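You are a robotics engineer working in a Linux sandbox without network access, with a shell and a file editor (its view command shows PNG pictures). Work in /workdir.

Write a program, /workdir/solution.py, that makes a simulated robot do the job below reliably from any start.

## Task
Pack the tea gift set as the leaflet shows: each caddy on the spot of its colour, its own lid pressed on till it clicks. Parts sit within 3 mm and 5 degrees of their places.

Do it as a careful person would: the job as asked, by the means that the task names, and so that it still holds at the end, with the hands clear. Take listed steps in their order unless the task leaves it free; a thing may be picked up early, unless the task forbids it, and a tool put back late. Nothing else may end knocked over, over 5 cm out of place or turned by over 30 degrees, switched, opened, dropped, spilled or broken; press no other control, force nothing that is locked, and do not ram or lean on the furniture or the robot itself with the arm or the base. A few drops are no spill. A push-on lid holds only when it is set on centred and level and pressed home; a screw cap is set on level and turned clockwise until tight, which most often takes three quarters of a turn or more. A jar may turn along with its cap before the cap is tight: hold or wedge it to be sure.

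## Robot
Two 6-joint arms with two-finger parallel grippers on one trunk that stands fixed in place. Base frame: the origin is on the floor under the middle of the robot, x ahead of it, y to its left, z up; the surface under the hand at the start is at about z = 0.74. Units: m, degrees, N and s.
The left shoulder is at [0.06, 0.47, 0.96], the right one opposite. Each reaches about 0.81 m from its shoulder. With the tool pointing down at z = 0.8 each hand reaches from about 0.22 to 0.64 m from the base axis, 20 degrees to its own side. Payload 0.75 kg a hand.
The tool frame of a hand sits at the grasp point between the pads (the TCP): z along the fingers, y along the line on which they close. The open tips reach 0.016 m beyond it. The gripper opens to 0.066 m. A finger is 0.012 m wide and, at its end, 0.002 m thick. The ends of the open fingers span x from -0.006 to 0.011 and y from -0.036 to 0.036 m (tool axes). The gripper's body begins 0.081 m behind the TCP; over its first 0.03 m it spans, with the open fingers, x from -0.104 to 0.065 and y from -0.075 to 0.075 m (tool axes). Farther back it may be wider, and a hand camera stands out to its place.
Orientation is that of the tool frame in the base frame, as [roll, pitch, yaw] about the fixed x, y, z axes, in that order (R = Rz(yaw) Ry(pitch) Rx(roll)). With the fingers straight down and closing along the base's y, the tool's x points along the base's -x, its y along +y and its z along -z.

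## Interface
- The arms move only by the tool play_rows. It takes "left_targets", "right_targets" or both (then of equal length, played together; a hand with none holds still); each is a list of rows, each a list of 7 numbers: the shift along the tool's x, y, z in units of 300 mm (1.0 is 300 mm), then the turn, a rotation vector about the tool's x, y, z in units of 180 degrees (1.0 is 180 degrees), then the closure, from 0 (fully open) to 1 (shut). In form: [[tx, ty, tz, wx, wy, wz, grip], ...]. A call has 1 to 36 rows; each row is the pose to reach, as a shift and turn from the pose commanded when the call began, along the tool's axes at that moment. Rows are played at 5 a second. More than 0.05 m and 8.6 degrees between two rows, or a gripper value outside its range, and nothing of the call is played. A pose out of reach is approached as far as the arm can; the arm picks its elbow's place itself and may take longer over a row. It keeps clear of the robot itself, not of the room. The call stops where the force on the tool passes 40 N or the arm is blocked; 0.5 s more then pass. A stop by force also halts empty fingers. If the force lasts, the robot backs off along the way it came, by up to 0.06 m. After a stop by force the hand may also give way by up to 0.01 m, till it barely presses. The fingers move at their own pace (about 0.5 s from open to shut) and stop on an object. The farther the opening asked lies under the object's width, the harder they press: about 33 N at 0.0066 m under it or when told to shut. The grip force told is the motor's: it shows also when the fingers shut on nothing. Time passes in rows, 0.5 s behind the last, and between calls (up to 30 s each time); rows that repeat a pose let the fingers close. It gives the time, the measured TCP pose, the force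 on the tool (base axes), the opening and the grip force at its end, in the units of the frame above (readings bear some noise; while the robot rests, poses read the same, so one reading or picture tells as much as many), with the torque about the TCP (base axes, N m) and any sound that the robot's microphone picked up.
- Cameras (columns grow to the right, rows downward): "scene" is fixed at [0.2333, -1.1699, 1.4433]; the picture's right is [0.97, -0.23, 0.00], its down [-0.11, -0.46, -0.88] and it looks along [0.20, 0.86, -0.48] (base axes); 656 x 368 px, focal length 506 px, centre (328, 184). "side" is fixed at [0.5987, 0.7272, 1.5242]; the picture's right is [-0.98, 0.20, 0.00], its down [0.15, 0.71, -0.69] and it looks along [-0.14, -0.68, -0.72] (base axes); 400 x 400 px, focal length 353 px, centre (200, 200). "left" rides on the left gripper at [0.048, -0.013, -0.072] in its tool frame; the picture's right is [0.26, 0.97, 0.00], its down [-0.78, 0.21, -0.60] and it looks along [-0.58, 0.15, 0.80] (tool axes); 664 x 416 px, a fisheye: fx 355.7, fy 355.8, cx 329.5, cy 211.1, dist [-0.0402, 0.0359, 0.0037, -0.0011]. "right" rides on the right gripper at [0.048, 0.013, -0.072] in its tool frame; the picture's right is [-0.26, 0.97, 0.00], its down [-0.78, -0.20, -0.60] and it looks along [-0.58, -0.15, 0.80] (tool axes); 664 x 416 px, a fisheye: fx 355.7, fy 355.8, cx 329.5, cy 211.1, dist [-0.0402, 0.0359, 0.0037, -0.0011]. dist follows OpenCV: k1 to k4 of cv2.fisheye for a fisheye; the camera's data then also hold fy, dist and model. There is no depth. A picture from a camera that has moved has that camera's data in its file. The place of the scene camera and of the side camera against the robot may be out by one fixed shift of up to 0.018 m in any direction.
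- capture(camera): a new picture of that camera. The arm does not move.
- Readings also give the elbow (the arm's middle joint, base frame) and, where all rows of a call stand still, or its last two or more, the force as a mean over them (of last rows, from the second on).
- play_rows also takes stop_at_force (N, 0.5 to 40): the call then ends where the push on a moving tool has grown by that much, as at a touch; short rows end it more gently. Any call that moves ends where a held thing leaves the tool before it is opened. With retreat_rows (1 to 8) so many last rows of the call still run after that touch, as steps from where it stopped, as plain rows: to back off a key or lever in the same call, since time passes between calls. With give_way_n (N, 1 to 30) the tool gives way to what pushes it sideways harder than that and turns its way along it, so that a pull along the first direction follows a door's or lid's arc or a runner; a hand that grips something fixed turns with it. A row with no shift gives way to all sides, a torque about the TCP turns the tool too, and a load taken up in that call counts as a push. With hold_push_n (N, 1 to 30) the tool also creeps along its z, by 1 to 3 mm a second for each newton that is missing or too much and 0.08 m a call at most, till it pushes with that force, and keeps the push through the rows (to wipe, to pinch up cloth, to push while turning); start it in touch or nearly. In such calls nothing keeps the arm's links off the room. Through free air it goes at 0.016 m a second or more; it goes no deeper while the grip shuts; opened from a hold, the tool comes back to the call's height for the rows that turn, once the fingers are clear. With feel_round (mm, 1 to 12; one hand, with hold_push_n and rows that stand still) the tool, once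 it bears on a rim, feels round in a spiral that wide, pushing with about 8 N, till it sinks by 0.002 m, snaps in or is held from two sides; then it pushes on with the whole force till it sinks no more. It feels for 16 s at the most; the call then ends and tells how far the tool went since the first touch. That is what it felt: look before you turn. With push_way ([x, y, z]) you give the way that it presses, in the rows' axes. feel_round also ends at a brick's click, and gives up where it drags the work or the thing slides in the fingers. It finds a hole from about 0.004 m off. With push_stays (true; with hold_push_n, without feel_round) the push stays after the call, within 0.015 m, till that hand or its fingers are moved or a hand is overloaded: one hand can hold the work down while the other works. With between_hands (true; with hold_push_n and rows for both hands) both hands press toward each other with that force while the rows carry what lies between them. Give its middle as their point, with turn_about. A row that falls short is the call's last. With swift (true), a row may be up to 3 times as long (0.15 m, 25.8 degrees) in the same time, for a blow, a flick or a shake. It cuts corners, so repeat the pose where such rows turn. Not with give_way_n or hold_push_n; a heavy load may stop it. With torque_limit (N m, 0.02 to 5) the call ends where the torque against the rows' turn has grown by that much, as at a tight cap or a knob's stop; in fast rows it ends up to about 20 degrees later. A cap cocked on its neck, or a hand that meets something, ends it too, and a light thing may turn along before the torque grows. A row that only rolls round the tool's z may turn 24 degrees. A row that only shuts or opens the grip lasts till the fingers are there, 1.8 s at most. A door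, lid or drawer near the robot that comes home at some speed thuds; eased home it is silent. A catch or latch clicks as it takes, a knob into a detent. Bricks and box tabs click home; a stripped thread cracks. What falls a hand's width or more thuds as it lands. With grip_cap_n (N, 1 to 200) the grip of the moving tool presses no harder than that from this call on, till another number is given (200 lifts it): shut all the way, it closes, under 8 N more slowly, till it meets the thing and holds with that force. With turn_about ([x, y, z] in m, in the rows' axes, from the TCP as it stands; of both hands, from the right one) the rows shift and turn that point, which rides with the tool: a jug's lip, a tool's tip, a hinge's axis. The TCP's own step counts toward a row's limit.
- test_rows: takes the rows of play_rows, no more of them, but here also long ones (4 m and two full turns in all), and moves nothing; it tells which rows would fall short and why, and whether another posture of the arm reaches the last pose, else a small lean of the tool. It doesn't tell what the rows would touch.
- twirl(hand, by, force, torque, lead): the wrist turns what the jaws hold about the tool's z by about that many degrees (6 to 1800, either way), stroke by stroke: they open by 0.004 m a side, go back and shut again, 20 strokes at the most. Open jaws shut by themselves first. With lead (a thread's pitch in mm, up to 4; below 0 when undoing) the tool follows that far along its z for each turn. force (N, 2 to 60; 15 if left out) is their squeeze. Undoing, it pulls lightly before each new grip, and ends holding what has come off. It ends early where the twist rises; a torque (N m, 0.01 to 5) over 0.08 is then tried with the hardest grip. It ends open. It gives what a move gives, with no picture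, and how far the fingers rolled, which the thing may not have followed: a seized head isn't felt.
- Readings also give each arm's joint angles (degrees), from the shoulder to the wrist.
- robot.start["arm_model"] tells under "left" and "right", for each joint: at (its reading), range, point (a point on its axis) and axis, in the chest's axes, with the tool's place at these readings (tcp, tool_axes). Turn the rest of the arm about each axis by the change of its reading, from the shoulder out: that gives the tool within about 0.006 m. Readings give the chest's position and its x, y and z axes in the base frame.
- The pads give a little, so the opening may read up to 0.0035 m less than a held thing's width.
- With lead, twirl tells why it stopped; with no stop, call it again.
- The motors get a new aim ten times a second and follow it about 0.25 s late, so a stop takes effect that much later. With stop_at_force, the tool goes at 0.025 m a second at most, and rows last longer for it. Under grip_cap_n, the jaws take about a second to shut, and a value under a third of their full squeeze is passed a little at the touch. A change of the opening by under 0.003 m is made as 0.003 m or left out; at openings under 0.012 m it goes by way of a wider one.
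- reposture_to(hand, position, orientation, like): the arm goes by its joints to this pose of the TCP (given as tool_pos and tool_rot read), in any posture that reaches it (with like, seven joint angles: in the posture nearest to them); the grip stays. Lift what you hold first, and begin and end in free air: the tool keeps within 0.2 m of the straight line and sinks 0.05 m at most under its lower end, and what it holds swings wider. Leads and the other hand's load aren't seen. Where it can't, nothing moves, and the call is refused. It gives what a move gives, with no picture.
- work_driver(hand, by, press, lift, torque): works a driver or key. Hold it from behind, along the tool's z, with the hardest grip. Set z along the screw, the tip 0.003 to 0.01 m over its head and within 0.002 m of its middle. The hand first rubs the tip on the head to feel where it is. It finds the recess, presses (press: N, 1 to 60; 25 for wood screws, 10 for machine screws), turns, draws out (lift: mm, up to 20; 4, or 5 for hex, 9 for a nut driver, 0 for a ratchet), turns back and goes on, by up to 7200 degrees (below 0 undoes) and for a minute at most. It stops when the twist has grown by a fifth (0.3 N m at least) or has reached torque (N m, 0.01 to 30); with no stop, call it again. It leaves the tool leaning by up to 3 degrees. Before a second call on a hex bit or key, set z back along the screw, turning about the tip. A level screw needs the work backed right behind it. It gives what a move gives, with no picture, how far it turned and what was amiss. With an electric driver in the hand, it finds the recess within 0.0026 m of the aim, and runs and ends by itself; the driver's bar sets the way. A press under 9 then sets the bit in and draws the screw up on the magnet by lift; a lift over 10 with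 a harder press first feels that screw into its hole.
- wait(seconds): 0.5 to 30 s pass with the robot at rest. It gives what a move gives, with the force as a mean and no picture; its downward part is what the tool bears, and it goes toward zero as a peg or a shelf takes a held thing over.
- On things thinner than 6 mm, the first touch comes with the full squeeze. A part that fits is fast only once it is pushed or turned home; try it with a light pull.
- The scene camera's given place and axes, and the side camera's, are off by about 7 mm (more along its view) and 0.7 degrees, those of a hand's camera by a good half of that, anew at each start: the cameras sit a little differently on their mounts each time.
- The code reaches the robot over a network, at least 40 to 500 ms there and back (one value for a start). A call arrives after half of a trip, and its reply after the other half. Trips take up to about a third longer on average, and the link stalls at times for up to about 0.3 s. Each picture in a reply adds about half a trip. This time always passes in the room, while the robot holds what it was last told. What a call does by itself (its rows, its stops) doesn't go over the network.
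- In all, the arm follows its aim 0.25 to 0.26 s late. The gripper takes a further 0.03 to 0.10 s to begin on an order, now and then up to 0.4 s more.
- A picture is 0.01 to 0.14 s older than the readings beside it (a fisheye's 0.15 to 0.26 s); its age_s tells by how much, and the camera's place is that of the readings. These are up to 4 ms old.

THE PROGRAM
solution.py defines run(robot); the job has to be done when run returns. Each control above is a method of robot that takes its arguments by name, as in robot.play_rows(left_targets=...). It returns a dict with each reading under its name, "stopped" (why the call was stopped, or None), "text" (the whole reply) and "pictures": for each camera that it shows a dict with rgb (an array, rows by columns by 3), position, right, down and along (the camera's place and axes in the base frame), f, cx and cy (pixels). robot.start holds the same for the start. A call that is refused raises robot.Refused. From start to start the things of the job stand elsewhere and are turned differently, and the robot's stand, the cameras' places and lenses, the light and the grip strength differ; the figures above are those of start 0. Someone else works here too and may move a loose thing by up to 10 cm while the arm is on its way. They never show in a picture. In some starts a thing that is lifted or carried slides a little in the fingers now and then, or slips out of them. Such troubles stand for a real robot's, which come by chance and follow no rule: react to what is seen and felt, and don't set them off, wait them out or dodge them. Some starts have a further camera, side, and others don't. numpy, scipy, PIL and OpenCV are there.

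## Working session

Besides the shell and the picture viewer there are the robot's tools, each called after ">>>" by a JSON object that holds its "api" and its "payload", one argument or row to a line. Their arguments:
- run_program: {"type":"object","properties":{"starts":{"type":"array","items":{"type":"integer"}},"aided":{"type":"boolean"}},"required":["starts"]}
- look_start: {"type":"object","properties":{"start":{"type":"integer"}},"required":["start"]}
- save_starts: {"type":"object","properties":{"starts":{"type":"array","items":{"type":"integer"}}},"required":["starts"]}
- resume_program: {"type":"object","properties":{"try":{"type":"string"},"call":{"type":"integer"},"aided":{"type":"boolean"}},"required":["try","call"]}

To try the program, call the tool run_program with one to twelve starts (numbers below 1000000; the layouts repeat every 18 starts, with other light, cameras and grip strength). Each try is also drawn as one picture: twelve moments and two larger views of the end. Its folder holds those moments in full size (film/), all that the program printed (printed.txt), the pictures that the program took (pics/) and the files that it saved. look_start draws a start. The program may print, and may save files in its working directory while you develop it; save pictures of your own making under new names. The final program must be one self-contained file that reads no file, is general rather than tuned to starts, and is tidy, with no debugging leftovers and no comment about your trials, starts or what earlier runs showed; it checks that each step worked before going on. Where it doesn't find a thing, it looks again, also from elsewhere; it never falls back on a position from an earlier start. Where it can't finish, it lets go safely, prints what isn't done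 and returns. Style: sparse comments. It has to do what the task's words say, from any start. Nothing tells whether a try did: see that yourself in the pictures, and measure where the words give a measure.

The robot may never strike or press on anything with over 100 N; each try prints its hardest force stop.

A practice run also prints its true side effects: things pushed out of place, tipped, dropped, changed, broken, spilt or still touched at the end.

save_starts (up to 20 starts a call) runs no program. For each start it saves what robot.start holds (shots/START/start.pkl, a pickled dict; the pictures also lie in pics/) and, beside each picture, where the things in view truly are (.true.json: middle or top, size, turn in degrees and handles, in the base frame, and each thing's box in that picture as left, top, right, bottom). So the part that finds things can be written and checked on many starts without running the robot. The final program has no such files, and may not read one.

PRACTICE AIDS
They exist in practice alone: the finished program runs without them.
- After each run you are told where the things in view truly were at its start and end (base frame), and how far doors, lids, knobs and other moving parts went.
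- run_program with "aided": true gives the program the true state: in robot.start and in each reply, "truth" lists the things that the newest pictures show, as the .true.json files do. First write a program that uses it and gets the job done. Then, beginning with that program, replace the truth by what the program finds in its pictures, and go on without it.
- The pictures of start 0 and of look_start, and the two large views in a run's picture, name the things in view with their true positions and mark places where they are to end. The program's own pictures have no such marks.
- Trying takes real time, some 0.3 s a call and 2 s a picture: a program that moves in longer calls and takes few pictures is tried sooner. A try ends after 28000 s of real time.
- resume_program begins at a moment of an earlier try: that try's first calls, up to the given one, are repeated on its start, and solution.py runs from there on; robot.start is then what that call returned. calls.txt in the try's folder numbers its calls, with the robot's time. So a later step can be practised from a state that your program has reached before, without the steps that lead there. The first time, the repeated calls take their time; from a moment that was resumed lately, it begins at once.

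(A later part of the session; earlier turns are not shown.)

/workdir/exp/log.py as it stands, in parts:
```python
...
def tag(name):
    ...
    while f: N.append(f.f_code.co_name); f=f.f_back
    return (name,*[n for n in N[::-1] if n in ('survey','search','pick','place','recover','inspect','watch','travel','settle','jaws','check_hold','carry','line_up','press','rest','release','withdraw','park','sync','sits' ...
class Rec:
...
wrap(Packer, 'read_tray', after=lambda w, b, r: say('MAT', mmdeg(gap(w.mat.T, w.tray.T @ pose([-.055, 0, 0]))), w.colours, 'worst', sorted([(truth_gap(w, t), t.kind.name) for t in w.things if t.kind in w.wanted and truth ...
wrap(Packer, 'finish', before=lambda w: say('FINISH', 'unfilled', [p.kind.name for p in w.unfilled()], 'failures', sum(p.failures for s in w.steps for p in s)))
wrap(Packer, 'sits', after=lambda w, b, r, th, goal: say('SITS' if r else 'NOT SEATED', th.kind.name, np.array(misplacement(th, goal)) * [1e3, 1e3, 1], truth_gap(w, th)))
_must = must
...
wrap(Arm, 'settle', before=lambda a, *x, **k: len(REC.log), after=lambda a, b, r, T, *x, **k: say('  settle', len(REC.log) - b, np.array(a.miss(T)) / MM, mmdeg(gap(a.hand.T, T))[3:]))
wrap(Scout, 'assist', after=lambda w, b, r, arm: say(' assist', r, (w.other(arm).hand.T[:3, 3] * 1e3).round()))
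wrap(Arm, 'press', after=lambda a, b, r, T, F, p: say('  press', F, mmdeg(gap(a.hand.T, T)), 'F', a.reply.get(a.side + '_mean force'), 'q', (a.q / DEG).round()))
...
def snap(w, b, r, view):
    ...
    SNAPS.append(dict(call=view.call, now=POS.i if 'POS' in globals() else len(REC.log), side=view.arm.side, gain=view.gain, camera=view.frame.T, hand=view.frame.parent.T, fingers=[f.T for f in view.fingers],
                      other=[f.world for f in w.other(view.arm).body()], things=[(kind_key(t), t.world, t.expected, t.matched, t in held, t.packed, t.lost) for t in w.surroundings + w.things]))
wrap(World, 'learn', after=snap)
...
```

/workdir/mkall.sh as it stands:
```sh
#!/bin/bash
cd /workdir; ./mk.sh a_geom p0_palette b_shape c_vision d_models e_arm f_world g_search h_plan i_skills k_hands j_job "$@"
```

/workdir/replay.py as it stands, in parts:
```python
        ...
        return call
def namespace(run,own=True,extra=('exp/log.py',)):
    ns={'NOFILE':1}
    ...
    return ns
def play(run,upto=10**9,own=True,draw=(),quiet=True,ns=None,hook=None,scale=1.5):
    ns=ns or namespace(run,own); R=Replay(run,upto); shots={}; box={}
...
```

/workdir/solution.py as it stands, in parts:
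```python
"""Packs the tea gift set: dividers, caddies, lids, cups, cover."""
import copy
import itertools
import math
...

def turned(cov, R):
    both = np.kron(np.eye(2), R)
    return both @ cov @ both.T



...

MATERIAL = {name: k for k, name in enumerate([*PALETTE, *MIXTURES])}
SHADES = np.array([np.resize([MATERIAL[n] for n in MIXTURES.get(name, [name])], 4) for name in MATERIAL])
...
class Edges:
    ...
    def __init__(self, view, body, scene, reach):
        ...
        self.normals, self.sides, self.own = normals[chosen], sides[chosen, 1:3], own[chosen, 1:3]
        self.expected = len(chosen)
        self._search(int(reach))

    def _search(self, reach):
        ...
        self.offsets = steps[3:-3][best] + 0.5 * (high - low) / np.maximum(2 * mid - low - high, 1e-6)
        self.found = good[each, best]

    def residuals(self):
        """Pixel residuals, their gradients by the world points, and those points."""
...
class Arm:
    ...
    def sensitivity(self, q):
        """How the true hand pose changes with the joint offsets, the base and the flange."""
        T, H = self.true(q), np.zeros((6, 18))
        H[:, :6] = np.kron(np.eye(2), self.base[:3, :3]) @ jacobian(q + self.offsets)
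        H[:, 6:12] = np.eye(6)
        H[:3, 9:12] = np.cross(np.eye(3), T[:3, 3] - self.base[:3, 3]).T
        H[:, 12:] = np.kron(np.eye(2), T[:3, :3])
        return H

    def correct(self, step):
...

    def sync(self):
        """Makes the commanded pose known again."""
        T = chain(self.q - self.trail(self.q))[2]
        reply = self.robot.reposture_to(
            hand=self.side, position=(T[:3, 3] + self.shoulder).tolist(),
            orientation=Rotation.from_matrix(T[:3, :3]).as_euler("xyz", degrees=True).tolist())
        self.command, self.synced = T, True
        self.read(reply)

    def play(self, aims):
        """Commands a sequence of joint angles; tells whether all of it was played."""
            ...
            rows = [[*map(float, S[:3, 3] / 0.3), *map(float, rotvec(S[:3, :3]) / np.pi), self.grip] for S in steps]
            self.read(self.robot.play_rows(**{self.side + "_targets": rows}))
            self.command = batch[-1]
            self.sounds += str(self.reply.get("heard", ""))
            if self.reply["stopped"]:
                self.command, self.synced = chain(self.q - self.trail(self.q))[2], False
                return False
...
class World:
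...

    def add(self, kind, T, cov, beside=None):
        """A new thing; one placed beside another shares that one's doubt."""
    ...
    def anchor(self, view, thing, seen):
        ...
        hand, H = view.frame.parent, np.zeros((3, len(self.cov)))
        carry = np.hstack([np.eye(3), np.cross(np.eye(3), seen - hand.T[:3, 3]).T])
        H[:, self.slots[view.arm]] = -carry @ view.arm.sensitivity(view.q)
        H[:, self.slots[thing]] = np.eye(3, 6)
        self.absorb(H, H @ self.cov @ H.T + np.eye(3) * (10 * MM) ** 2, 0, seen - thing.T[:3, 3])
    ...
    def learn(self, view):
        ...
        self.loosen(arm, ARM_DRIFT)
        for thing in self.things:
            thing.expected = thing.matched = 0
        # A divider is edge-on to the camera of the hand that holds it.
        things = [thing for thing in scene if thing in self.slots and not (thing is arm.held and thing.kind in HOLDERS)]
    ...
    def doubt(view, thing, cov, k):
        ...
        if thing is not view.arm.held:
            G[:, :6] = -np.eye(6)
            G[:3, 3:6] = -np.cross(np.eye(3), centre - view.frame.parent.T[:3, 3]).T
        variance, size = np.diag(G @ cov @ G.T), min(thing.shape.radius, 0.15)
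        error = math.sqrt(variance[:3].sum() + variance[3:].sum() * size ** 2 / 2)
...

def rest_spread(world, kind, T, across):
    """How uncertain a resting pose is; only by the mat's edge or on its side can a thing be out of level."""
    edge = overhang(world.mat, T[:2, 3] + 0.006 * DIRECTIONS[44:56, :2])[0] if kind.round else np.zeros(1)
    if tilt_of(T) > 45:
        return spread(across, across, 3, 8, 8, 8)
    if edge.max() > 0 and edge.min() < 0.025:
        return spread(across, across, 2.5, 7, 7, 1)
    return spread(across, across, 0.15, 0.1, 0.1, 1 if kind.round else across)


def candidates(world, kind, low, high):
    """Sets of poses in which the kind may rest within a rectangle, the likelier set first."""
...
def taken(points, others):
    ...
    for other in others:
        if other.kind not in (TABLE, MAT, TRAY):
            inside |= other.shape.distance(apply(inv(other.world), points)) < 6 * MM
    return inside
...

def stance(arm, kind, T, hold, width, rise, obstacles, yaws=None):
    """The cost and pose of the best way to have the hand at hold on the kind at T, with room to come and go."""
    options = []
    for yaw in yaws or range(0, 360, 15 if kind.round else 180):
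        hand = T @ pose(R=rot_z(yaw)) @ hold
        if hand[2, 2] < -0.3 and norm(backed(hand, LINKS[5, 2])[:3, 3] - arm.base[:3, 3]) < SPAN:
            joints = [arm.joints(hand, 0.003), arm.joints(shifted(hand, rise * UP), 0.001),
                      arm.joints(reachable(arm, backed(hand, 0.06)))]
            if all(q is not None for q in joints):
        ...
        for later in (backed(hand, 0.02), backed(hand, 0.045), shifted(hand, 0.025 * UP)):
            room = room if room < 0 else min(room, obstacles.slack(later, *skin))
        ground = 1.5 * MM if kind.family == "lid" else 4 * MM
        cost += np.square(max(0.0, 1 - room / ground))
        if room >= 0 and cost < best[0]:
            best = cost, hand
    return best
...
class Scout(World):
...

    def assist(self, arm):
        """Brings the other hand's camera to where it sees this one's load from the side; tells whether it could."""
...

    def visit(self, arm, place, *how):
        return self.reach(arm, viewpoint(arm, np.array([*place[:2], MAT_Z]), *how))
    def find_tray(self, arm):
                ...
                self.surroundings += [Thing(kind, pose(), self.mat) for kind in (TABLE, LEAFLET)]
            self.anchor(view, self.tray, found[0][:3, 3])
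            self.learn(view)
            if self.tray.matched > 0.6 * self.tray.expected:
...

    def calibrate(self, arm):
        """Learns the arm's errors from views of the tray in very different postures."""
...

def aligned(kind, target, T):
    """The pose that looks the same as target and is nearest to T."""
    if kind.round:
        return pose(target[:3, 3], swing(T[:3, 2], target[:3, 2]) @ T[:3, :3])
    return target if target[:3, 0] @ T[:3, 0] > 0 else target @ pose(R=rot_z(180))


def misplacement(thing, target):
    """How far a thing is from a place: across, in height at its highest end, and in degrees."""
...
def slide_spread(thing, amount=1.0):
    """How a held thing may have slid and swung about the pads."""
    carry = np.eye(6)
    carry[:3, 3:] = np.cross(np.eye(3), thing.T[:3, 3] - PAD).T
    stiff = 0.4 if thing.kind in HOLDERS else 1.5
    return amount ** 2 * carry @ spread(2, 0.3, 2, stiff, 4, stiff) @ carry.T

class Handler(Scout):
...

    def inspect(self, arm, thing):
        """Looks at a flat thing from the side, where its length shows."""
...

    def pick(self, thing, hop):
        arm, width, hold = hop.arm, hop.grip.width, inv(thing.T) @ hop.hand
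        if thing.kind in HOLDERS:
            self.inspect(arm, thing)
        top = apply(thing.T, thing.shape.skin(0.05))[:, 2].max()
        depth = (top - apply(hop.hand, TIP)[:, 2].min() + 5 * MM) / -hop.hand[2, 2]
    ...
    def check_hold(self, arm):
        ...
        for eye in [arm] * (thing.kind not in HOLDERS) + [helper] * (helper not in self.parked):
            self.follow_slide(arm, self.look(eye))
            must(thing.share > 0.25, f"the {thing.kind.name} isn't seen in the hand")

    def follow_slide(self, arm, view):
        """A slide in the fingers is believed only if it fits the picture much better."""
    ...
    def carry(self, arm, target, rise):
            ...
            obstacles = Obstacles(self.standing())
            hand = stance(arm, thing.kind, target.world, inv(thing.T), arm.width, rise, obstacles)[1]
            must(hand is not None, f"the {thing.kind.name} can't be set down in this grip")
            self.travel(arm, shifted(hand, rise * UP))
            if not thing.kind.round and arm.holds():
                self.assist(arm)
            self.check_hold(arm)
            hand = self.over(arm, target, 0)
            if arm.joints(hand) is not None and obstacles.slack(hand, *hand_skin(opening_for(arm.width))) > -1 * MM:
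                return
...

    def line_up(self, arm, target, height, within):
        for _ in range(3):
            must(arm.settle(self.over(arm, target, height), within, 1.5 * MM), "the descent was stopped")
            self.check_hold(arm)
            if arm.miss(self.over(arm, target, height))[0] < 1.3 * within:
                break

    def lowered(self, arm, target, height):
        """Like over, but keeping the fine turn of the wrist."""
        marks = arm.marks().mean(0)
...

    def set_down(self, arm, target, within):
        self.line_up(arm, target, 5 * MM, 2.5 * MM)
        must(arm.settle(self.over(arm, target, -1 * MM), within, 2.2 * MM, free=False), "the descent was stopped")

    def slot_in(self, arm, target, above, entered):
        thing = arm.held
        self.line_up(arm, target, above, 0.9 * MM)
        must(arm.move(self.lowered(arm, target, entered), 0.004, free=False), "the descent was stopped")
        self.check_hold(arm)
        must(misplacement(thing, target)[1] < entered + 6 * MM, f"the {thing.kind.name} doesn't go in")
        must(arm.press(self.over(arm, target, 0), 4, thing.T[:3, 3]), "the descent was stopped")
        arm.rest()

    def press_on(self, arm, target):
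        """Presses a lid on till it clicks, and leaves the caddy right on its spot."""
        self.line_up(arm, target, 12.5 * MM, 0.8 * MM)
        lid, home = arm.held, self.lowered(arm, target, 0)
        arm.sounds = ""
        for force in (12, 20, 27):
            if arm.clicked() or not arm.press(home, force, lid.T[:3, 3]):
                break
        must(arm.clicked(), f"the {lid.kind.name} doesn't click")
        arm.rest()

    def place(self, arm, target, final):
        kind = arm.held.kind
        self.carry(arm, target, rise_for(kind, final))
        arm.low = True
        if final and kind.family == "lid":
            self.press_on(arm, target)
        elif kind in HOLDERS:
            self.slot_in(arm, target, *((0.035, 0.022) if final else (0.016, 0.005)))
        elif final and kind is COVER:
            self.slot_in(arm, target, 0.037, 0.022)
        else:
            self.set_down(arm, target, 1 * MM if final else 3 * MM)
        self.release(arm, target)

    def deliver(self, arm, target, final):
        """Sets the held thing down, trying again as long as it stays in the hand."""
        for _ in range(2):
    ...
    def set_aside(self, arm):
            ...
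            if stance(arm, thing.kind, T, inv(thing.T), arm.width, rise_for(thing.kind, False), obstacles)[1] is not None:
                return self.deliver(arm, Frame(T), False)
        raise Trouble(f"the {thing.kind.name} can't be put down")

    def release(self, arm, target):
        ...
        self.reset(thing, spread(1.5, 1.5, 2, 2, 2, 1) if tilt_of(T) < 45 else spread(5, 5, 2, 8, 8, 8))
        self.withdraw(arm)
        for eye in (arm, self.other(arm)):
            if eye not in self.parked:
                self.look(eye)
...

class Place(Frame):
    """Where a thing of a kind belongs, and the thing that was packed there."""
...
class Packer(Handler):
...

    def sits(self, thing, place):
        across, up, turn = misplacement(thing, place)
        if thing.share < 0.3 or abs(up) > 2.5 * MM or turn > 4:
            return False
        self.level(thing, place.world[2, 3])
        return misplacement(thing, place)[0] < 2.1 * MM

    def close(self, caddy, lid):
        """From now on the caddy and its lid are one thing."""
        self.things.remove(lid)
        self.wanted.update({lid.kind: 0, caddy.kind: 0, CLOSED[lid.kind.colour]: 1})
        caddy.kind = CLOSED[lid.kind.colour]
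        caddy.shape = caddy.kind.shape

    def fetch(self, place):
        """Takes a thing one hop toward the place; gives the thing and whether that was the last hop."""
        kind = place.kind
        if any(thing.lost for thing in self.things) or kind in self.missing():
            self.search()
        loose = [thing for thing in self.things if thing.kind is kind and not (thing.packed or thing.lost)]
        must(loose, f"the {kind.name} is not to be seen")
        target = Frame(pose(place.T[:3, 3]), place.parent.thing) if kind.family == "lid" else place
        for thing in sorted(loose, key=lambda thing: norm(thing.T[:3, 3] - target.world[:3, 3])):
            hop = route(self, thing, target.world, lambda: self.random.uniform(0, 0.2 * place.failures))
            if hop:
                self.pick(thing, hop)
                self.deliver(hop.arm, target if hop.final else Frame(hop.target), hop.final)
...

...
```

```bash
cd /workdir; export OMP_NUM_THREADS=1; python - <<'E'
from ed import edit
edit('a_geom', '''def turned(cov, R):
    both = np.kron(np.eye(2), R)
    return both @ cov @ both.T

''', '''def carrying(lever):
    """Turns a small step of a body into that of a point which it carries at the lever's end."""
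    return np.block([[np.eye(3), np.cross(np.eye(3), lever).T], [np.zeros((3, 3)), np.eye(3)]])
''')
edit('c_vision', '''        self.expected = len(chosen)
''', '', '''        self.found = good[each, best]
''', '''        self.found = good[each, best]
        self.expected = int(np.sum(self.found | (rgb[:, reach:reach + 7].mean(2).max(1) > DARK)))
''', '''MATERIAL = {name''', '''DARK = 36
MATERIAL = {name''')
edit('e_arm', '''        T, H = self.true(q), np.zeros((6, 18))
        H[:, :6] = np.kron(np.eye(2), self.base[:3, :3]) @ jacobian(q + self.offsets)
        H[:, 6:12] = np.eye(6)
        H[:3, 9:12] = np.cross(np.eye(3), T[:3, 3] - self.base[:3, 3]).T
        H[:, 12:] = np.kron(np.eye(2), T[:3, :3])
        return H
''', '''        T = self.true(q)
        return np.hstack([np.kron(np.eye(2), self.base[:3, :3]) @ jacobian(q + self.offsets),
                          carrying(T[:3, 3] - self.base[:3, 3]), np.kron(np.eye(2), T[:3, :3])])
''', ('    def sync(self):', '    def play('), '''    def sync(self):
        """Makes the commanded pose known again."""
        T = chain(self.q - self.trail(self.q))[2]
        turn = Rotation.from_matrix(T[:3, :3]).as_euler("xyz", degrees=True)
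        with contextlib.suppress(self.robot.Refused):
            self.read(self.robot.reposture_to(hand=self.side, position=(T[:3, 3] + self.shoulder).tolist(),
                                              orientation=turn.tolist()))
            self.command, self.synced = T, True

''', '''            self.read(self.robot.play_rows(**{self.side + "_targets": rows}))
''', '''            try:
                self.read(self.robot.play_rows(**{self.side + "_targets": rows}))
            except self.robot.Refused:
                return False
''')
edit('a_geom', 'import copy\n', 'import contextlib\nimport copy\n')
edit('f_world', '''        carry = np.hstack([np.eye(3), np.cross(np.eye(3), seen - hand.T[:3, 3]).T])
        H[:, self.slots[view.arm]] = -carry @ view.arm.sensitivity(view.q)
''', '''        H[:, self.slots[view.arm]] = -carrying(seen - hand.T[:3, 3])[:3] @ view.arm.sensitivity(view.q)
''', '''            G[:, :6] = -np.eye(6)
            G[:3, 3:6] = -np.cross(np.eye(3), centre - view.frame.parent.T[:3, 3]).T
''', '''            G[:, :6] = -carrying(centre - view.frame.parent.T[:3, 3])
''', '''    def add(self, kind''', '''    def jolt(self, across):
        """The tray may have been pushed by so many millimetres, and what is packed in it by a little more."""
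        G = np.zeros((len(self.cov), 6))
        for thing in self.things:
            if thing is self.tray or thing.packed:
                G[self.slots[thing]] = carrying(thing.T[:3, 3] - self.tray.T[:3, 3])
                self.loosen(thing, thing.kind.round * spread(0.4, 0.4, 0, 0, 0, 0))
        self.cov += G @ spread(across, across, 0, 0, 0, across / 3) @ G.T

    def add(self, kind''')
edit('g_search', ('def rest_spread', 'def candidates'), '''def rest_spread(world, kind, T, across):
    """How uncertain a resting pose is; a thing that stands on flat ground can only be off along it."""
    edge = overhang(world.mat, T[:2, 3] + 0.006 * DIRECTIONS[44:56, :2])[0] if kind.round else np.zeros(1)
    if edge.max() > 0 and edge.min() < 0.025 and tilt_of(T) < 45:
        return spread(across, across, 2.5, 7, 7, 1)
    if tilt_of(T) > 2.5 or (kind is not TRAY and T[2, 3] > ground(world, T[:2, 3]) + 2.5 * MM):
        return spread(across, across, 3, *[8 if kind.round else 2] * 3)
    return spread(across, across, 0.15, 0.1, 0.1, 1 if kind.round else across)


''', '''        if other.kind not in (TABLE, MAT, TRAY):
            inside''', '''        if other.kind not in (TABLE, MAT, TRAY, *HOLDERS.values()):
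            inside''')
edit('h_plan', '''def stance(arm, kind, T, hold, width, rise, obstacles, yaws=None):
    """The cost and pose of the best way to have the hand at hold on the kind at T, with room to come and go."""
    options = []
    for yaw in yaws or range(0, 360, 15 if kind.round else 180):
''', '''def stance(arm, kind, T, hold, width, rise, obstacles, grace=0.0):
    """The cost and pose of the best way to have the hand at hold on the kind at T, with room to come and go."""
    options = []
    for yaw in range(0, 360, 15 if kind.round else 180):
''', '''            joints = [arm.joints(hand, 0.003), arm.joints(shifted(hand, rise * UP), 0.001),
''', '''            joints = [arm.joints(hand, 0.003 - grace), arm.joints(shifted(hand, rise * UP), 0.002 - grace),
''', '''            room = room if room < 0 else min(room, obstacles.slack(later, *skin))
        ground = 1.5 * MM if kind.family == "lid" else 4 * MM
        cost += np.square(max(0.0, 1 - room / ground))
        if room >= 0 and cost < best[0]:
''', '''            room = room if room < -grace else min(room, obstacles.slack(later, *skin))
        ample = 1.5 * MM if kind.family == "lid" else 4 * MM
        cost += np.square(max(0.0, 1 - room / ample))
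        if room >= -grace and cost < best[0]:
''')
edit('i_skills', ('    def assist(self, arm):', '    def visit('), '''    def vantage(self, eye, thing):
        """Brings a hand's camera to where it sees the thing well, a flat one from the side; tells whether it could."""
        other = self.other(eye)
        if not other.held:
            self.park(other)
        obstacles, skin = self.obstacles(eye), hand_skin(OPEN)[0]
        points = apply(thing.world, thing.shape.skin(0.03))
        screens = other.body() + [near for near in self.standing(thing) if norm(near.centre - thing.centre) < 0.12]

        def worth(T):
            view = self.first_views[eye].moved(T)
            toward = unit(thing.centre - view.eye)
            facing = -toward[2] if thing.kind.round or thing.kind is TRAY else abs(toward @ thing.world[:3, 1])
            seen = coverage(view, points + 3 * MM * UP, screens, 0.3).mean() * 0.27 / norm(thing.centre - view.eye)
            return seen * (0.3 + facing) - 0.1 * awkwardness(eye.joints(T))

        low, high = (0.22 if other.held else 0.17, -60, -10, -20), (0.36, 60, 45, 20)
        hands = [viewpoint(eye, thing.centre, *self.random.uniform(low, high), 0.1) for _ in range(90)]
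        hands = [T for T in hands if T is not None and obstacles.slack(T, skin, np.full(len(skin), 0.025)) > 0
                 and eye.sign * (T[1, 3] - other.hand.T[1, 3]) > 0.1]
        for T in sorted(hands, key=worth, reverse=True)[:5]:
            if worth(T) > 0.05 and way_to(eye, T, obstacles):
                eye.grip = 0.0
                self.go(eye, T)
                return True
        return False

''', '''            self.anchor(view, self.tray, found[0][:3, 3])
''', '''            elif self.tray.lost:
                self.replace_tray(found[0])
            self.anchor(view, self.tray, found[0][:3, 3])
''', '''    def calibrate(self, arm):''', '''    def replace_tray(self, T):
        """The tray has been found elsewhere; what is packed in it has gone along."""
        move = aligned(TRAY, T, self.tray.T) @ inv(self.tray.T)
        for thing in self.things:
            if thing is self.tray or thing.packed:
                thing.T, thing.lost = move @ thing.T, False
        self.jolt(5)

    def calibrate(self, arm):''', '''        for thing in self.things:
            if thing.lost:
                last''', '''        if self.tray.lost:
            self.find_tray(self.arms[0])
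        for thing in self.things:
            if thing.lost:
                last''')
edit('k_hands', ('def aligned(', 'def misplacement'), '', '''    carry = np.eye(6)
    carry[:3, 3:] = np.cross(np.eye(3), thing.T[:3, 3] - PAD).T
    stiff = 0.4 if thing.kind in HOLDERS else 1.5
''', '''    carry, stiff = carrying(thing.T[:3, 3] - PAD), 0.4 if thing.kind in HOLDERS else 1.5
''', ('    def inspect(self', '    def pick('), '', '''        if thing.kind in HOLDERS:
            self.inspect(arm, thing)
''', '''        if thing.kind in HOLDERS and self.vantage(arm, thing):
            self.watch(arm, thing)
''', '''            self.follow_slide(arm, self.look(eye))
''', '''            view = self.look(eye)
            self.follow_tray(view)
            self.follow_slide(arm, view)
''', '''    def follow_slide(self''', '''    def follow_tray(self, view):
        tray = self.tray
        if tray.expected > 60 and tray.share < 0.3 and norm(tray.centre - view.eye) < 0.3:
            self.jolt(6)
            self.learn(view)
            tray.lost = tray.share < 0.2
            must(not tray.lost, "the tray has moved")

    def follow_slide(self''', '''arm.width, rise, obstacles)[1]
            must(hand is not None''', '''arm.width, rise, obstacles, 1.5 * MM)[1]
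            must(hand is not None''', '''                self.assist(arm)
''', '''                self.vantage(self.other(arm), thing)
''', '''obstacles.slack(hand, *hand_skin(opening_for(arm.width))) > -1 * MM:''', '''obstacles.slack(hand, *hand_skin(opening_for(arm.width))) > -2 * MM:''',
('    def line_up(', '    def lowered('), '''    def line_up(self, arm, target, height, within):
        for slack in (1.3, 1.3, 1.5, 2):
            must(arm.settle(self.over(arm, target, height), within, 1.5 * MM), "the descent was stopped")
            self.check_hold(arm)
            if arm.miss(self.over(arm, target, height))[0] < slack * within:
                return
        raise Trouble(f"the {arm.held.kind.name} can't be lined up")

''', ('    def set_down(', '    def deliver('), '''    def set_down(self, arm, target, within):
        """Slides the held thing onto the target in light touch."""
        must(arm.settle(self.over(arm, target, -1 * MM), within, 2.2 * MM, free=False), "the descent was stopped")

    def slot_in(self, arm, target, above, entered):
        thing = arm.held
        self.line_up(arm, target, above, 0.9 * MM)
        must(arm.move(self.lowered(arm, target, entered), 0.004, free=False), "the descent was stopped")
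        self.jolt(0.4)
        self.check_hold(arm)
        must(misplacement(thing, target)[1] < entered + 6 * MM, f"the {thing.kind.name} doesn't go in")
        for force in (3, 4, 6):
            must(arm.press(self.over(arm, target, 0), force, thing.T[:3, 3]), "the descent was stopped")
            self.jolt(0.5)
            self.check_hold(arm)
            home = misplacement(thing, target)[1] < 3 * MM
            arm.rest()
            if home:
                return
        raise Trouble(f"the {thing.kind.name} jams")

    def press_on(self, arm, target):
        self.line_up(arm, target, 12.5 * MM, 0.8 * MM)
        lid, home = arm.held, self.lowered(arm, target, 0)
        arm.sounds = ""
        for force in (12, 20, 27):
            if arm.clicked() or not arm.press(home, force, lid.T[:3, 3]):
                break
        self.jolt(0.4)
        must(arm.clicked(), f"the {lid.kind.name} doesn't click")
        arm.rest()

    def place(self, arm, target, final):
        kind = arm.held.kind
        self.carry(arm, target, rise_for(kind, final))
        arm.low = True
        if final and kind.family == "lid":
            self.press_on(arm, target)
        elif kind in HOLDERS:
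            self.slot_in(arm, target, *((0.035, 0.022) if final else (0.016, 0.005)))
        elif final and kind is COVER:
            self.slot_in(arm, target, 0.037, 0.022)
        else:
            self.line_up(arm, target, 5 * MM, 2.5 * MM)
            self.set_down(arm, target, 1 * MM if final else 3 * MM)

''', '''        """Sets the held thing down, trying again''', '''        """Brings the held thing home on the target, trying again''', '''                return self.deliver(arm, Frame(T), False)
''', '''                self.deliver(arm, Frame(T), False)
                return self.release(arm, Frame(T))
''', '''        self.withdraw(arm)
        for eye in (arm''', '''        self.withdraw(arm)
        self.jolt(0.3)
        for eye in (arm''')
edit('g_search', 'def rest_spread(', '''def aligned(kind, target, T):
    """The pose that looks the same as target and is nearest to T."""
    if kind.round:
        return pose(target[:3, 3], swing(T[:3, 2], target[:3, 2]) @ T[:3, :3])
    return target if target[:3, 0] @ T[:3, 0] > 0 else target @ pose(R=rot_z(180))


def rest_spread(''')
edit('j_job', ('    def sits(self', '    def finish('), '''    def sits(self, thing, place):
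        """Whether the thing is in its place; where that is in doubt, it is looked at again."""
        eyes = sorted(self.arms, key=lambda arm: norm(arm.shoulder - thing.centre))
        for eye in (None, *eyes):
            if eye and self.vantage(eye, thing):
                self.loosen(thing, spread(3, 3, 4, 3, 3, 1))
                self.look(eye)
            _, up, turn = misplacement(thing, place)
            if thing.share > 0.45 and abs(up) < 3 * MM and turn < 4:
                self.level(thing, place.world[2, 3])
                if misplacement(thing, place)[0] < ALLOWED:
                    return True
        thing.lost = thing.share < 0.3
        return False

    def audit(self):
        """Looks the packed things over; one that has left its place is loose again."""
        places = [place for step in self.steps for place in step if place.filled and place.thing in self.things]
        doubtful = set()
        for eye in self.arms:
            if places and self.vantage(eye, self.tray):
                self.jolt(0.5)
                self.follow_tray(self.look(eye))
                doubtful |= {place for place in places if place.thing.expected > 25 and place.thing.share < 0.3}
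        for place in places:
            if place in doubtful or misplacement(place.thing, place)[0] > ALLOWED:
                place.thing.expected = place.thing.matched = 0
                place.thing.packed = self.sits(place.thing, place)

    def close(self, arm, spot):
        """The held lid has clicked onto the spot's caddy: from now on they are one thing."""
        lid, caddy = arm.held, spot.thing
        self.things.remove(lid)
        self.wanted.update({lid.kind: 0, caddy.kind: 0, CLOSED[lid.kind.colour]: 1})
        caddy.kind = spot.kind = CLOSED[lid.kind.colour]
        caddy.T = inv(arm.hand.T) @ pose([*lid.world[:2, 3], caddy.T[2, 3]])
        caddy.shape, caddy.parent, caddy.packed, lid.packed, arm.held = caddy.kind.shape, arm.hand, False, True, caddy
        self.reset(caddy, slide_spread(caddy, 0.3))
        self.check_hold(arm)
        self.set_down(arm, spot, 1 * MM)

    def fetch(self, place):
        """Brings a thing home on the place, by way of others where the grip has to change; gives the arm."""
        kind = place.kind
        target = Frame(pose(place.T[:3, 3]), place.parent.thing) if kind.family == "lid" else place
        for _ in range(5):
            if any(thing.lost for thing in self.things) or kind in self.missing():
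                self.search()
            loose = [thing for thing in self.things if thing.kind is kind and not (thing.packed or thing.lost)]
            must(loose, f"the {kind.name} is not to be seen")
            for thing in sorted(loose, key=lambda thing: norm(thing.T[:3, 3] - target.world[:3, 3])):
                hop = route(self, thing, target.world, lambda: self.random.uniform(0, 0.2 * place.failures))
                if hop:
                    break
            must(hop, f"there is no way to pack the {kind.name}")
            self.pick(thing, hop)
            self.deliver(hop.arm, target if hop.final else Frame(hop.target), hop.final)
            if hop.final:
                return hop.arm
            self.release(hop.arm, Frame(hop.target))
        raise Trouble(f"the {kind.name} doesn't get to its place")

    def pack(self, place):
        arm = self.fetch(place)
        place.thing = arm.held
        if place.kind.family == "lid":
            place = place.parent
            self.close(arm, place)
        self.release(arm, place)
        place.thing.packed = self.sits(place.thing, place)
        must(place.filled, f"the {place.kind.name} doesn't sit in its place")

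    def work(self):
        self.survey()
        self.read_tray()
        sure = True
        while self.unfilled():
            step = next(step for step in self.steps if not all(place.filled for place in step))
            place = min((place for place in step if not place.filled), key=lambda place: place.failures)
            try:
                self.tidy()
                if not sure:
                    self.audit()
                    sure = True
                    continue
                self.pack(place)
                sure = [place.kind for place in self.unfilled()] != [COVER]
            except Trouble:
                place.failures, sure = place.failures + 1, False
                if place.failures > 7:
                    raise

''', 'class Place(Frame):', '''ALLOWED = 1.9 * MM


class Place(Frame):''')
edit('exp/log.py', "wrap(Scout, 'assist', after=lambda w, b, r, arm: say(' assist', r, (w.other(arm).hand.T[:3, 3] * 1e3).round()))", "wrap(Scout, 'vantage', after=lambda w, b, r, arm, th: say(' vantage', arm.side, th.kind.name, r, (arm.hand.T[:3, 3] * 1e3).round()))\nwrap(Packer, 'audit', after=lambda w, b, r: say('AUDIT', [(p.kind.name[:7], round(misplacement(p.thing, p)[0] * 1e3, 1), f'{p.thing.matched}/{p.thing.expected}') for s in w.steps for p in s if p.thing in w.things]))", "'sits','assist')", "'sits','vantage','audit')",
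"np.array(misplacement(th, goal)) * [1e3, 1e3, 1], truth_gap", "np.array(misplacement(th, goal)) * [1e3, 1e3, 1], f'{th.matched}/{th.expected}', truth_gap",
"wrap(Packer, 'finish', before=lambda w: say('FINISH', 'unfilled', [p.kind.name for p in w.unfilled()], 'failures', sum(p.failures for s in w.steps for p in s)))", "wrap(Packer, 'finish', before=lambda w: say('FINISH', 'unfilled', [p.kind.name for p in w.unfilled()], 'failures', sum(p.failures for s in w.steps for p in s), 'tray moved', w.tray and mmdeg(gap(w.tray.T, w.mat.T @ pose([.055, 0, 0])))))")
edit('replay.py' if 0 else './replay.py', "'sits','assist')", "'sits','vantage','audit')")
E
grep -n "turned(" src/*.py; ./mkall.sh exp/log.py; python -m pyflakes solution.py 2>/dev/null | head
```

```text
2193 solution.py
```

```bash
cd /workdir; export OMP_NUM_THREADS=1; python - <<'E'
from ed import edit
edit('j_job', "self.thing is not None and self.thing.packed\n", "self.thing is not None and self.thing.packed is self\n",
"place.thing.packed = self.sits(place.thing, place)\n\n    def close", "place.thing.packed = self.sits(place.thing, place) and place\n\n    def close",
"        place.thing.packed = self.sits(place.thing, place)\n        must", "        place.thing.packed = self.sits(place.thing, place) and place\n        must",
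"caddy.shape, caddy.parent, caddy.packed, lid.packed, arm.held = caddy.kind.shape, arm.hand, False, True, caddy", "caddy.shape, caddy.parent, caddy.packed, arm.held = caddy.kind.shape, arm.hand, False, caddy",
"            place = place.parent\n", "            place.thing.packed, place = place, place.parent\n")
edit('i_skills', "points = apply(thing.world, thing.shape.skin(0.03))\n", "points = apply(thing.world, self.random.permutation(thing.shape.skin(0.03))[:60])\n",
"        if self.tray.lost:\n            self.find_tray(self.arms[0])\n", "")
edit('k_hands', '''            self.withdraw(arm)
        arm.low = False
''', '''            self.withdraw(arm)
        arm.low = False
        if self.tray.lost:
            self.find_tray(min(self.arms, key=lambda eye: bool(eye.held)))
''')
edit('exp/log.py', "t.packed, t.lost", "bool(t.packed), t.lost")
E
./mkall.sh exp/log.py
```

```text
2193 solution.py
```

>>> {"api": "run_program", "payload": {
  "starts": [37,43,45],
  "aided": true
}}

```text
start 37: the program ran to its end; ended at 1304 s after 571 calls; force stops 0; side effects: none; picture: runs/020_start37/film.png
truly, at the start (base frame, m): long divider middle [0.485, -0.27, 0.765], turned 0.0 degrees; short divider middle [0.33, -0.07, 0.765], turned -90.0 degrees; short divider middle [0.37, -0.07, 0.765], turned -90.0 degrees; short divider middle [0.41, -0.07, 0.765], turned -90.0 degrees; green tea caddy middle [0.445, 0.267, 0.778], turned 146.0 degrees; tea cup middle [0.603, 0.164, 0.773], turned 12.0 degrees; blue tea caddy middle [0.679, 0.299, 0.775], turned -165.0 degrees; tea cup middle [0.399, 0.438, 0.763], turned -15.0 degrees; orange tea caddy middle [0.441, 0.151, 0.778], turned -26.0 degrees; tea cup middle [0.381, 0.043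, 0.773], turned 75.0 degrees; black tea caddy middle [0.321, 0.222, 0.778], turned -15.0 degrees; tea cup middle [0.345, -0.186, 0.773], turned 54.0 degrees; case cover middle [0.518, -0.457, 0.803], turned 172.0 degrees; green caddy lid middle [0.534, 0.313, 0.756], turned -122.0 degrees; blue caddy lid middle [0.466, 0.4, 0.752], turned -1.0 degrees; orange caddy lid middle [0.579, 0.395, 0.753], turned 111.0 degrees
truly, at the end (base frame, m): long divider middle [0.54, -0.07, 0.773], turned 90.0 degrees; short divider middle [0.54, -0.004, 0.773], turned 0.0 degrees; short divider middle [0.54, -0.07, 0.773], turned 180.0 degrees; short divider middle [0.54, -0.136, 0.773], turned 180.0 degrees; green tea caddy middle [0.573, 0.03, 0.786], turned 87.0 degrees; tea cup middle [0.508, -0.037, 0.781], turned -2.0 degrees; blue tea caddy middle [0.573, -0.036, 0.786], turned -105.0 degrees; tea cup middle [0.507, 0.029, 0.781], turned -130.0 degrees; orange tea caddy middle [0.574, -0.102, 0.786], turned -24.0 degrees; tea cup middle [0.508, -0.103, 0.781], turned 60.0 degrees; black tea caddy middle [0.573, -0.17, 0.786], turned -25.0 degrees; tea cup middle [0.507, -0.168, 0.781], turned 54.0 degrees; case cover middle [0.541, -0.071, 0.811], turned -90.0 degrees; green caddy lid middle [0.573, 0.03, 0.812], turned 178.0 degrees; blue caddy lid middle [0.573, -0.036, 0.812], turned -137.0 degrees; orange caddy lid middle [0.574, -0.102, 0.812], turned -24.0 degrees

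start 43: the program ran to its end; ended at 1452 s after 599 calls; force stops 0; side effects: none; picture: runs/020_start43/film.png
truly, at the start (base frame, m): long divider middle [0.535, -0.32, 0.765], turned 0.0 degrees; short divider middle [0.38, -0.12, 0.765], turned -90.0 degrees; short divider middle [0.42, -0.12, 0.765], turned -90.0 degrees; short divider middle [0.46, -0.12, 0.765], turned -90.0 degrees; green tea caddy middle [0.655, 0.18, 0.778], turned -90.0 degrees; tea cup middle [0.667, 0.08, 0.773], turned 178.0 degrees; blue tea caddy middle [0.647, 0.344, 0.775], turned -85.0 degrees; tea cup middle [0.575, 0.095, 0.773], turned -90.0 degrees; orange tea caddy middle [0.469, 0.016, 0.778], turned 156.0 degrees; tea cup middle [0.443, 0.108, 0.773], turned -90.0 degrees; black tea caddy middle [0.357, 0.191, 0.778], turned 90.0 degrees; tea cup middle [0.366, 0.086, 0.773], turned -36.0 degrees; case cover middle [0.587, -0.532, 0.803], turned 113.0 degrees; green caddy lid middle [0.692, 0.262, 0.756], turned -159.0 degrees; blue caddy lid middle [0.546, 0.235, 0.756], turned 57.0 degrees; orange caddy lid middle [0.471, 0.254, 0.756], turned 7.0 degrees
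truly, at the end (base frame, m): long divider middle [0.59, -0.12, 0.773], turned 90.0 degrees; short divider middle [0.589, -0.053, 0.773], turned 180.0 degrees; short divider middle [0.589, -0.12, 0.773], turned -180.0 degrees; short divider middle [0.59, -0.186, 0.773], turned 180.0 degrees; green tea caddy middle [0.624, -0.022, 0.786], turned -106.0 degrees; tea cup middle [0.558, -0.152, 0.781], turned 178.0 degrees; blue tea caddy middle [0.623, -0.086, 0.786], turned -129.0 degrees; tea cup middle [0.557, -0.218, 0.781], turned -105.0 degrees; orange tea caddy middle [0.623, -0.153, 0.786], turned 155.0 degrees; tea cup middle [0.558, -0.086, 0.781], turned -104.0 degrees; black tea caddy middle [0.623, -0.219, 0.786], turned 59.0 degrees; tea cup middle [0.558, -0.021, 0.781], turned -51.0 degrees; case cover middle [0.59, -0.121, 0.811], turned -90.0 degrees; green caddy lid middle [0.624, -0.022, 0.812], turned -129.0 degrees; blue caddy lid middle [0.623, -0.086, 0.812], turned 43.0 degrees; orange caddy lid middle [0.623, -0.153, 0.812], turned -83.0 degrees

start 45: the program ran to its end; ended at 552 s after 251 calls; force stops 0; side effects: none; picture: runs/020_start45/film.png
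truly, at the start (base frame, m): long divider middle [0.485, -0.22, 0.765], turned 0.0 degrees; short divider middle [0.33, -0.02, 0.765], turned -90.0 degrees; short divider middle [0.37, -0.02, 0.765], turned -90.0 degrees; short divider middle [0.41, -0.02, 0.765], turned -90.0 degrees; green tea caddy middle [0.593, 0.291, 0.778], turned 87.0 degrees; tea cup middle [0.631, 0.169, 0.773], turned -163.0 degrees; blue tea caddy middle [0.516, 0.316, 0.778], turned -173.0 degrees; tea cup middle [0.553, 0.482, 0.763], turned 3.0 degrees; orange tea caddy middle [0.366, 0.12, 0.778], turned 5.0 degrees; tea cup middle [0.507, 0.175, 0.773], turned 66.0 degrees; black tea caddy middle [0.399, 0.428, 0.778], turned 6.0 degrees; tea cup middle [0.448, 0.356, 0.773], turned 93.0 degrees; case cover middle [0.524, -0.356, 0.803], turned -20.0 degrees; green caddy lid middle [0.647, 0.381, 0.756], turned -159.0 degrees; blue caddy lid middle [0.352, 0.289, 0.756], turned 25.0 degrees; orange caddy lid middle [0.471, 0.439, 0.754], turned -164.0 degrees
truly, at the end (base frame, m): long divider middle [0.48, -0.22, 0.765], turned 0.0 degrees; short divider middle [0.33, -0.02, 0.765], turned -90.0 degrees; short divider middle [0.37, -0.02, 0.765], turned -90.0 degrees; short divider middle [0.41, -0.02, 0.765], turned -90.0 degrees; green tea caddy middle [0.593, 0.291, 0.778], turned 87.0 degrees; tea cup middle [0.631, 0.169, 0.773], turned -163.0 degrees; blue tea caddy middle [0.516, 0.316, 0.778], turned -173.0 degrees; tea cup middle [0.553, 0.482, 0.763], turned 3.0 degrees; orange tea caddy middle [0.366, 0.12, 0.778], turned 5.0 degrees; tea cup middle [0.507, 0.175, 0.773], turned 66.0 degrees; black tea caddy middle [0.399, 0.428, 0.778], turned 6.0 degrees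; tea cup middle [0.448, 0.356, 0.773], turned 92.0 degrees; case cover middle [0.524, -0.356, 0.803], turned -20.0 degrees; green caddy lid middle [0.647, 0.381, 0.756], turned -159.0 degrees; blue caddy lid middle [0.352, 0.289, 0.756], turned 25.0 degrees; orange caddy lid middle [0.471, 0.439, 0.753], turned -164.0 degrees
Stopped, as the right hand has no free way. Not packed: long divider, short divider, short divider, short divider, green caddy, blue caddy, orange caddy, black caddy, green lid, blue lid, orange lid, black lid, cup, cup, cup, cup, cover
```

```bash
cd /workdir; cat > st.sh <<'E'
#!/bin/bash
for r in runs/$1*; do echo "== $r"; grep -E "TROUBLE|NOT SEATED|STOP|CRASH|FINISH|REFUSED|FOUND" $r/dev.txt | tail -n +2 | sed 's/the commanded pose is now the measured one//; s/play_rows stopped in //' | cut -c1-${2:-150} | awk '{k=$0; sub(/^\[[^]]*\] /,"",k); if(k!=p) print; p=k}' | head -${3:-14}; done
E
chmod +x st.sh; ./st.sh 020; grep -E "SITS|AUDIT" runs/020_start37/dev.txt | cut -c1-330; grep -E "PICK|hold" runs/020_start45/dev.txt | head -12 | cut -c1-150
```

```text
== runs/020_start37
[270 645s] NOT SEATED black caddy [ 1.7 -3.6  6.3] 63/84 est-true [ 0.6 -2.6 -4. ] tilt 6.3/0
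[270 645s] TROUBLE the black caddy doesn't sit in its place
[530 1201s] STOP row 11 (right hand): the held thing left the tool; 
[530 1201s] TROUBLE the right arm was stopped on its way
[543 1239s] FOUND [('cover', 511, -417, 0)] missing [] 1s
[569 1290s] FINISH unfilled [] failures 2 tray moved [ 0.7  0.5  0.   0.  -0.  -0.1]
== runs/020_start43
[65 196s] FOUND [('black li', 380, 277, 0)] missing [] 1s
[597 1437s] FINISH unfilled [] failures 0 tray moved [ 0.2  0.9  0.   0.  -0.   0. ]
== runs/020_start45
[55 150s] TROUBLE the right hand has no free way
[232 514s] FINISH unfilled ['long divider', 'short divider', 'short divider', 'short divider', 'green caddy', 'blue caddy', 'orange caddy', 'black cad
[78 210s] SITS long divider [0.5 0.  0. ] 148/157 est-true [-0.7  0.4 -0.1] tilt 0.0/0
[104 273s] SITS short divider [0.5 0.2 0.3] 49/69 est-true [-0.5 -0.1 -0.1] tilt 0.1/0
[134 341s] SITS short divider [ 1.1 -0.1  0.4] 35/35 est-true [-0.  -0.3 -0.3] tilt 0.1/0
[163 413s] SITS short divider [0.6 0.2 0.2] 71/80 est-true [ 1.6 -0.3 -0.1] tilt 0.1/0
[186 463s] SITS green caddy [1.6 0.1 0.1] 65/77 est-true [ 0.2  0.1 -0.3] tilt 0.1/0
[227 547s] SITS blue caddy [0.5 0.1 0. ] 73/79 est-true [-0.5 -0.1 -0.3] tilt 0.0/0
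[246 582s] SITS orange caddy [1.5 0.2 0.1] 87/98 est-true [ 0.2 -0.1 -0.2] tilt 0.1/0
[275 664s] AUDIT [('long di', 0.0, '43/74'), ('short d', 0.3, '3/8'), ('short d', 0.3, '50/60'), ('short d', 1.2, '36/41'), ('green c', 1.3, '62/65'), ('blue ca', 0.5, '63/72'), ('orange ', 1.3, '56/81'), ('black c', 4.7, '17/23')]
[292 695s] SITS black caddy [0.6 0.1 0.1] 60/70 est-true [ 0.6 -0.3 -0.3] tilt 0.1/0
[316 743s] SITS green caddy [0.7 0.1 0. ] 48/62 est-true [-0.5  0.6  1.8] tilt 0.0/0
[339 794s] SITS blue caddy [0.8 0.1 0.1] 42/46 est-true [-0.5 -0.4  1.8] tilt 0.1/0
[377 875s] SITS orange caddy [0.7 0.1 0.1] 55/63 est-true [-0.3 -0.8  1.8] tilt 0.0/0
[420 966s] SITS black caddy [1.2 0.1 0.1] 39/53 est-true [-0.6 -0.1  1.8] tilt 0.1/0
[437 1001s] SITS cup [ 0.7 -0.1  0. ] 106/115 est-true [-0.2 -0.3 -0.7] tilt 0.0/0
[457 1038s] SITS cup [ 0.8 -0.1  0. ] 110/118 est-true [-0.3 -0.4 -0.7] tilt 0.0/0
[478 1084s] SITS cup [ 0.4 -0.   0. ] 133/157 est-true [-0.6  0.1 -0.6] tilt 0.0/0
[515 1162s] SITS cup [ 0.2 -0.   0.1] 132/146 est-true [ 0.2  0.1 -0.6] tilt 0.0/0
[520 1181s] AUDIT [('long di', 0.1, '24/42'), ('short d', 0.3, '31/36'), ('short d', 0.3, '23/31'), ('short d', 1.4, '17/21'), ('green c', 0.7, '11/11'), ('blue ca', 1.0, '31/39'), ('orange ', 1.0, '26/29'), ('black c', 0.9, '19/22'), ('cup', 0.6, '96/98'), ('cup', 0.8, '94/96'), ('cup', 0.5, '102/104'), ('cup', 0.3, '69/73')]
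[537 1226s] AUDIT [('long di', 0.1, '17/33'), ('short d', 0.3, '28/35'), ('short d', 0.3, '29/49'), ('short d', 1.4, '18/23'), ('green c', 0.4, '0/0'), ('blue ca', 1.0, '37/42'), ('orange ', 1.1, '25/31'), ('black c', 0.9, '18/22'), ('cup', 0.6, '109/110'), ('cup', 0.8, '108/110'), ('cup', 0.4, '103/104'), ('cup', 0.3, '85/90')]
[569 1290s] SITS cover [1.1 0.  0.1] 291/315 est-true [-0.7 -0.  -1.1] tilt 0.1/0
[44 98s] PICK long divider right lean 10 x -98 cost 1.1 final at [ 488. -221.  765.] q [ 41.  26. 112. -13.  36.  49.]
[55 150s]  hold 169/171 moved [0. 0. 0. 0. 0. 0.] w 1.8 est-true [-0.8 -0.2  0. ] tilt 0.2/0
[58 160s]  hold 77/77 moved [-0.6 -0.  -1.7 -0.  -0.2  0. ] w 1.8 est-true [-0.7 -1.1 -0.3] tilt 0.3/0
[61 163s]  hold 108/116 moved [ 0.5  0.   1.4 -0.   0.3  0. ] w 1.8 est-true [-0.1 -0.8  0.4] tilt 0.4/0
[63 166s]  hold 84/88 moved [-0.5  0.  -0.9 -0.  -0.6  0. ] w 1.8 est-true [-0.1 -0.1  0.2] tilt 0.4/0
[65 168s]  hold 96/106 moved [-0.1  0.1 -0.1 -0.  -0.1 -0. ] w 1.8 est-true [-0.3 -0.1 -0.1] tilt 0.2/0
[70 173s] PICK long divider right lean 10 x -98 cost 1.3 final at [ 487. -221.  765.] q [ 41.  26. 112. -13.  36.  50.]
[80 204s]  hold 150/154 moved [0. 0. 0. 0. 0. 0.] w 1.8 est-true [-0.2 -0.7 -0.2] tilt 0.3/0
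[83 213s]  hold 88/88 moved [-0.4  0.1  0.  -0.   0.  -0.1] w 1.8 est-true [-0.6 -0.5  0.4] tilt 0.1/0
[85 215s]  hold 124/127 moved [-0.1  0.  -0.2 -0.   0.  -0. ] w 1.8 est-true [-0.7 -0.   0.4] tilt 0.2/0
[87 218s]  hold 73/85 moved [ 0.1  0.1 -0.1 -0.  -0.1 -0. ] w 1.8 est-true [-0.5 -0.1  0.3] tilt 0.1/0
[89 220s]  hold 86/91 moved [-0.5  0.1 -0.8 -0.  -0.5 -0.1] w 1.8 est-true [-0.2 -0.   0.4] tilt 0.2/0
```

```bash
cd /workdir; export OMP_NUM_THREADS=1; awk '/PICK black caddy/{p=1} /AUDIT/{if(p)exit} p' runs/020_start37/dev.txt | cut -c1-140; cat > sv.py <<'E'
"""python sv.py run calls [scale] : fitted views from snaps -> v/r.png"""
from snaps import *
C=[int(a) for a in sys.argv[2].split(',')]; sc=float(sys.argv[3]) if len(sys.argv)>3 else 1.2; ims=[]; names=[]
for v in snaps(sys.argv[1],C):
    E=[Edges(v,t,v.scene,4) for t in v.scene if isinstance(t,Thing) and t.kind not in (TABLE,LEAFLET,PLATFORM)]
    ims.append(drawv(v,E,sc,0.6)); names.append(v.call)
montage(ims,2 if len(ims)<=4 else 3,'v/r.png',1.0,names)
E
python sv.py runs/020_start37 264,266,268,270
```

```text
[246 582s] PICK black caddy right lean 53 x -7 cost 2.2 final at [323. 226. 778.] q [ 68.  66.  45.  17.  19. -22.]
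[248 589s]  watch 98/101 moved [ 0.2 -0.1 -0.   0.  -0.  -0. ] est-true [-0.   0.5  0.2] tilt 0.1/0
[250 591s]  watch 102/108 moved [ 0.1  0.1 -0.   0.1 -0.  -0. ] est-true [0.1 0.5 0.2] tilt 0.1/0
[251 594s]   settle 1 [ 0.9 -0.9] [-0.3 -0.2 -0.1]
[252 596s]   jaws 40 -> 46.8 31.7 [-0.1  0.3  0.3  0.2 -0.1 -0. ]
[254 598s]  hold 66/80 moved [-1.   0.1 -0.1 -0.1 -1.5  0.1] w 46.8 est-true [-0.6 -0.6  0.5] tilt 1.4/0
[256 605s]  hold 53/80 moved [ 0.3 -0.  -0.3 -0.1 -1.4  0. ] w 46.6 est-true [-0.6 -1.3  1. ] tilt 1.2/2
[258 610s]   settle 2 [ 0.2 -0. ] [-0.1 -0.  -0.2]
[259 610s]  hold 39/55 moved [ 1.3 -0.1 -0.5  0.1  1.7 -0.1] w 46.6 est-true [-0.1 -1.1  0.9] tilt 1.8/3
[262 617s]   settle 3 [0.9 2.2] [ 0.2 -0.  -0.1]
[263 618s]   jaws 65 -> 64.5 0.0 [ 0.2 -0.  -0.1  0.  -0.1  0. ]
[265 621s]  released 64/87 off [ 0.2  0.1 -1.5 -3.8  2.1  0. ] est-true [ 0.3 -0.  -2. ] tilt 4.3/0
[266 630s]  vantage right black caddy True [ 553. -161.  875.]
[269 645s]  vantage left black caddy True [530. -97. 874.]
[270 645s] NOT SEATED black caddy [ 1.7 -3.6  6.3] 63/84 est-true [ 0.6 -2.6 -4. ] tilt 6.3/0
[270 645s] TROUBLE the black caddy doesn't sit in its place
[271 650s]  vantage left tray True [465.  -4. 897.]
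[274 664s]  vantage right tray True [ 562. -107.  868.]
```

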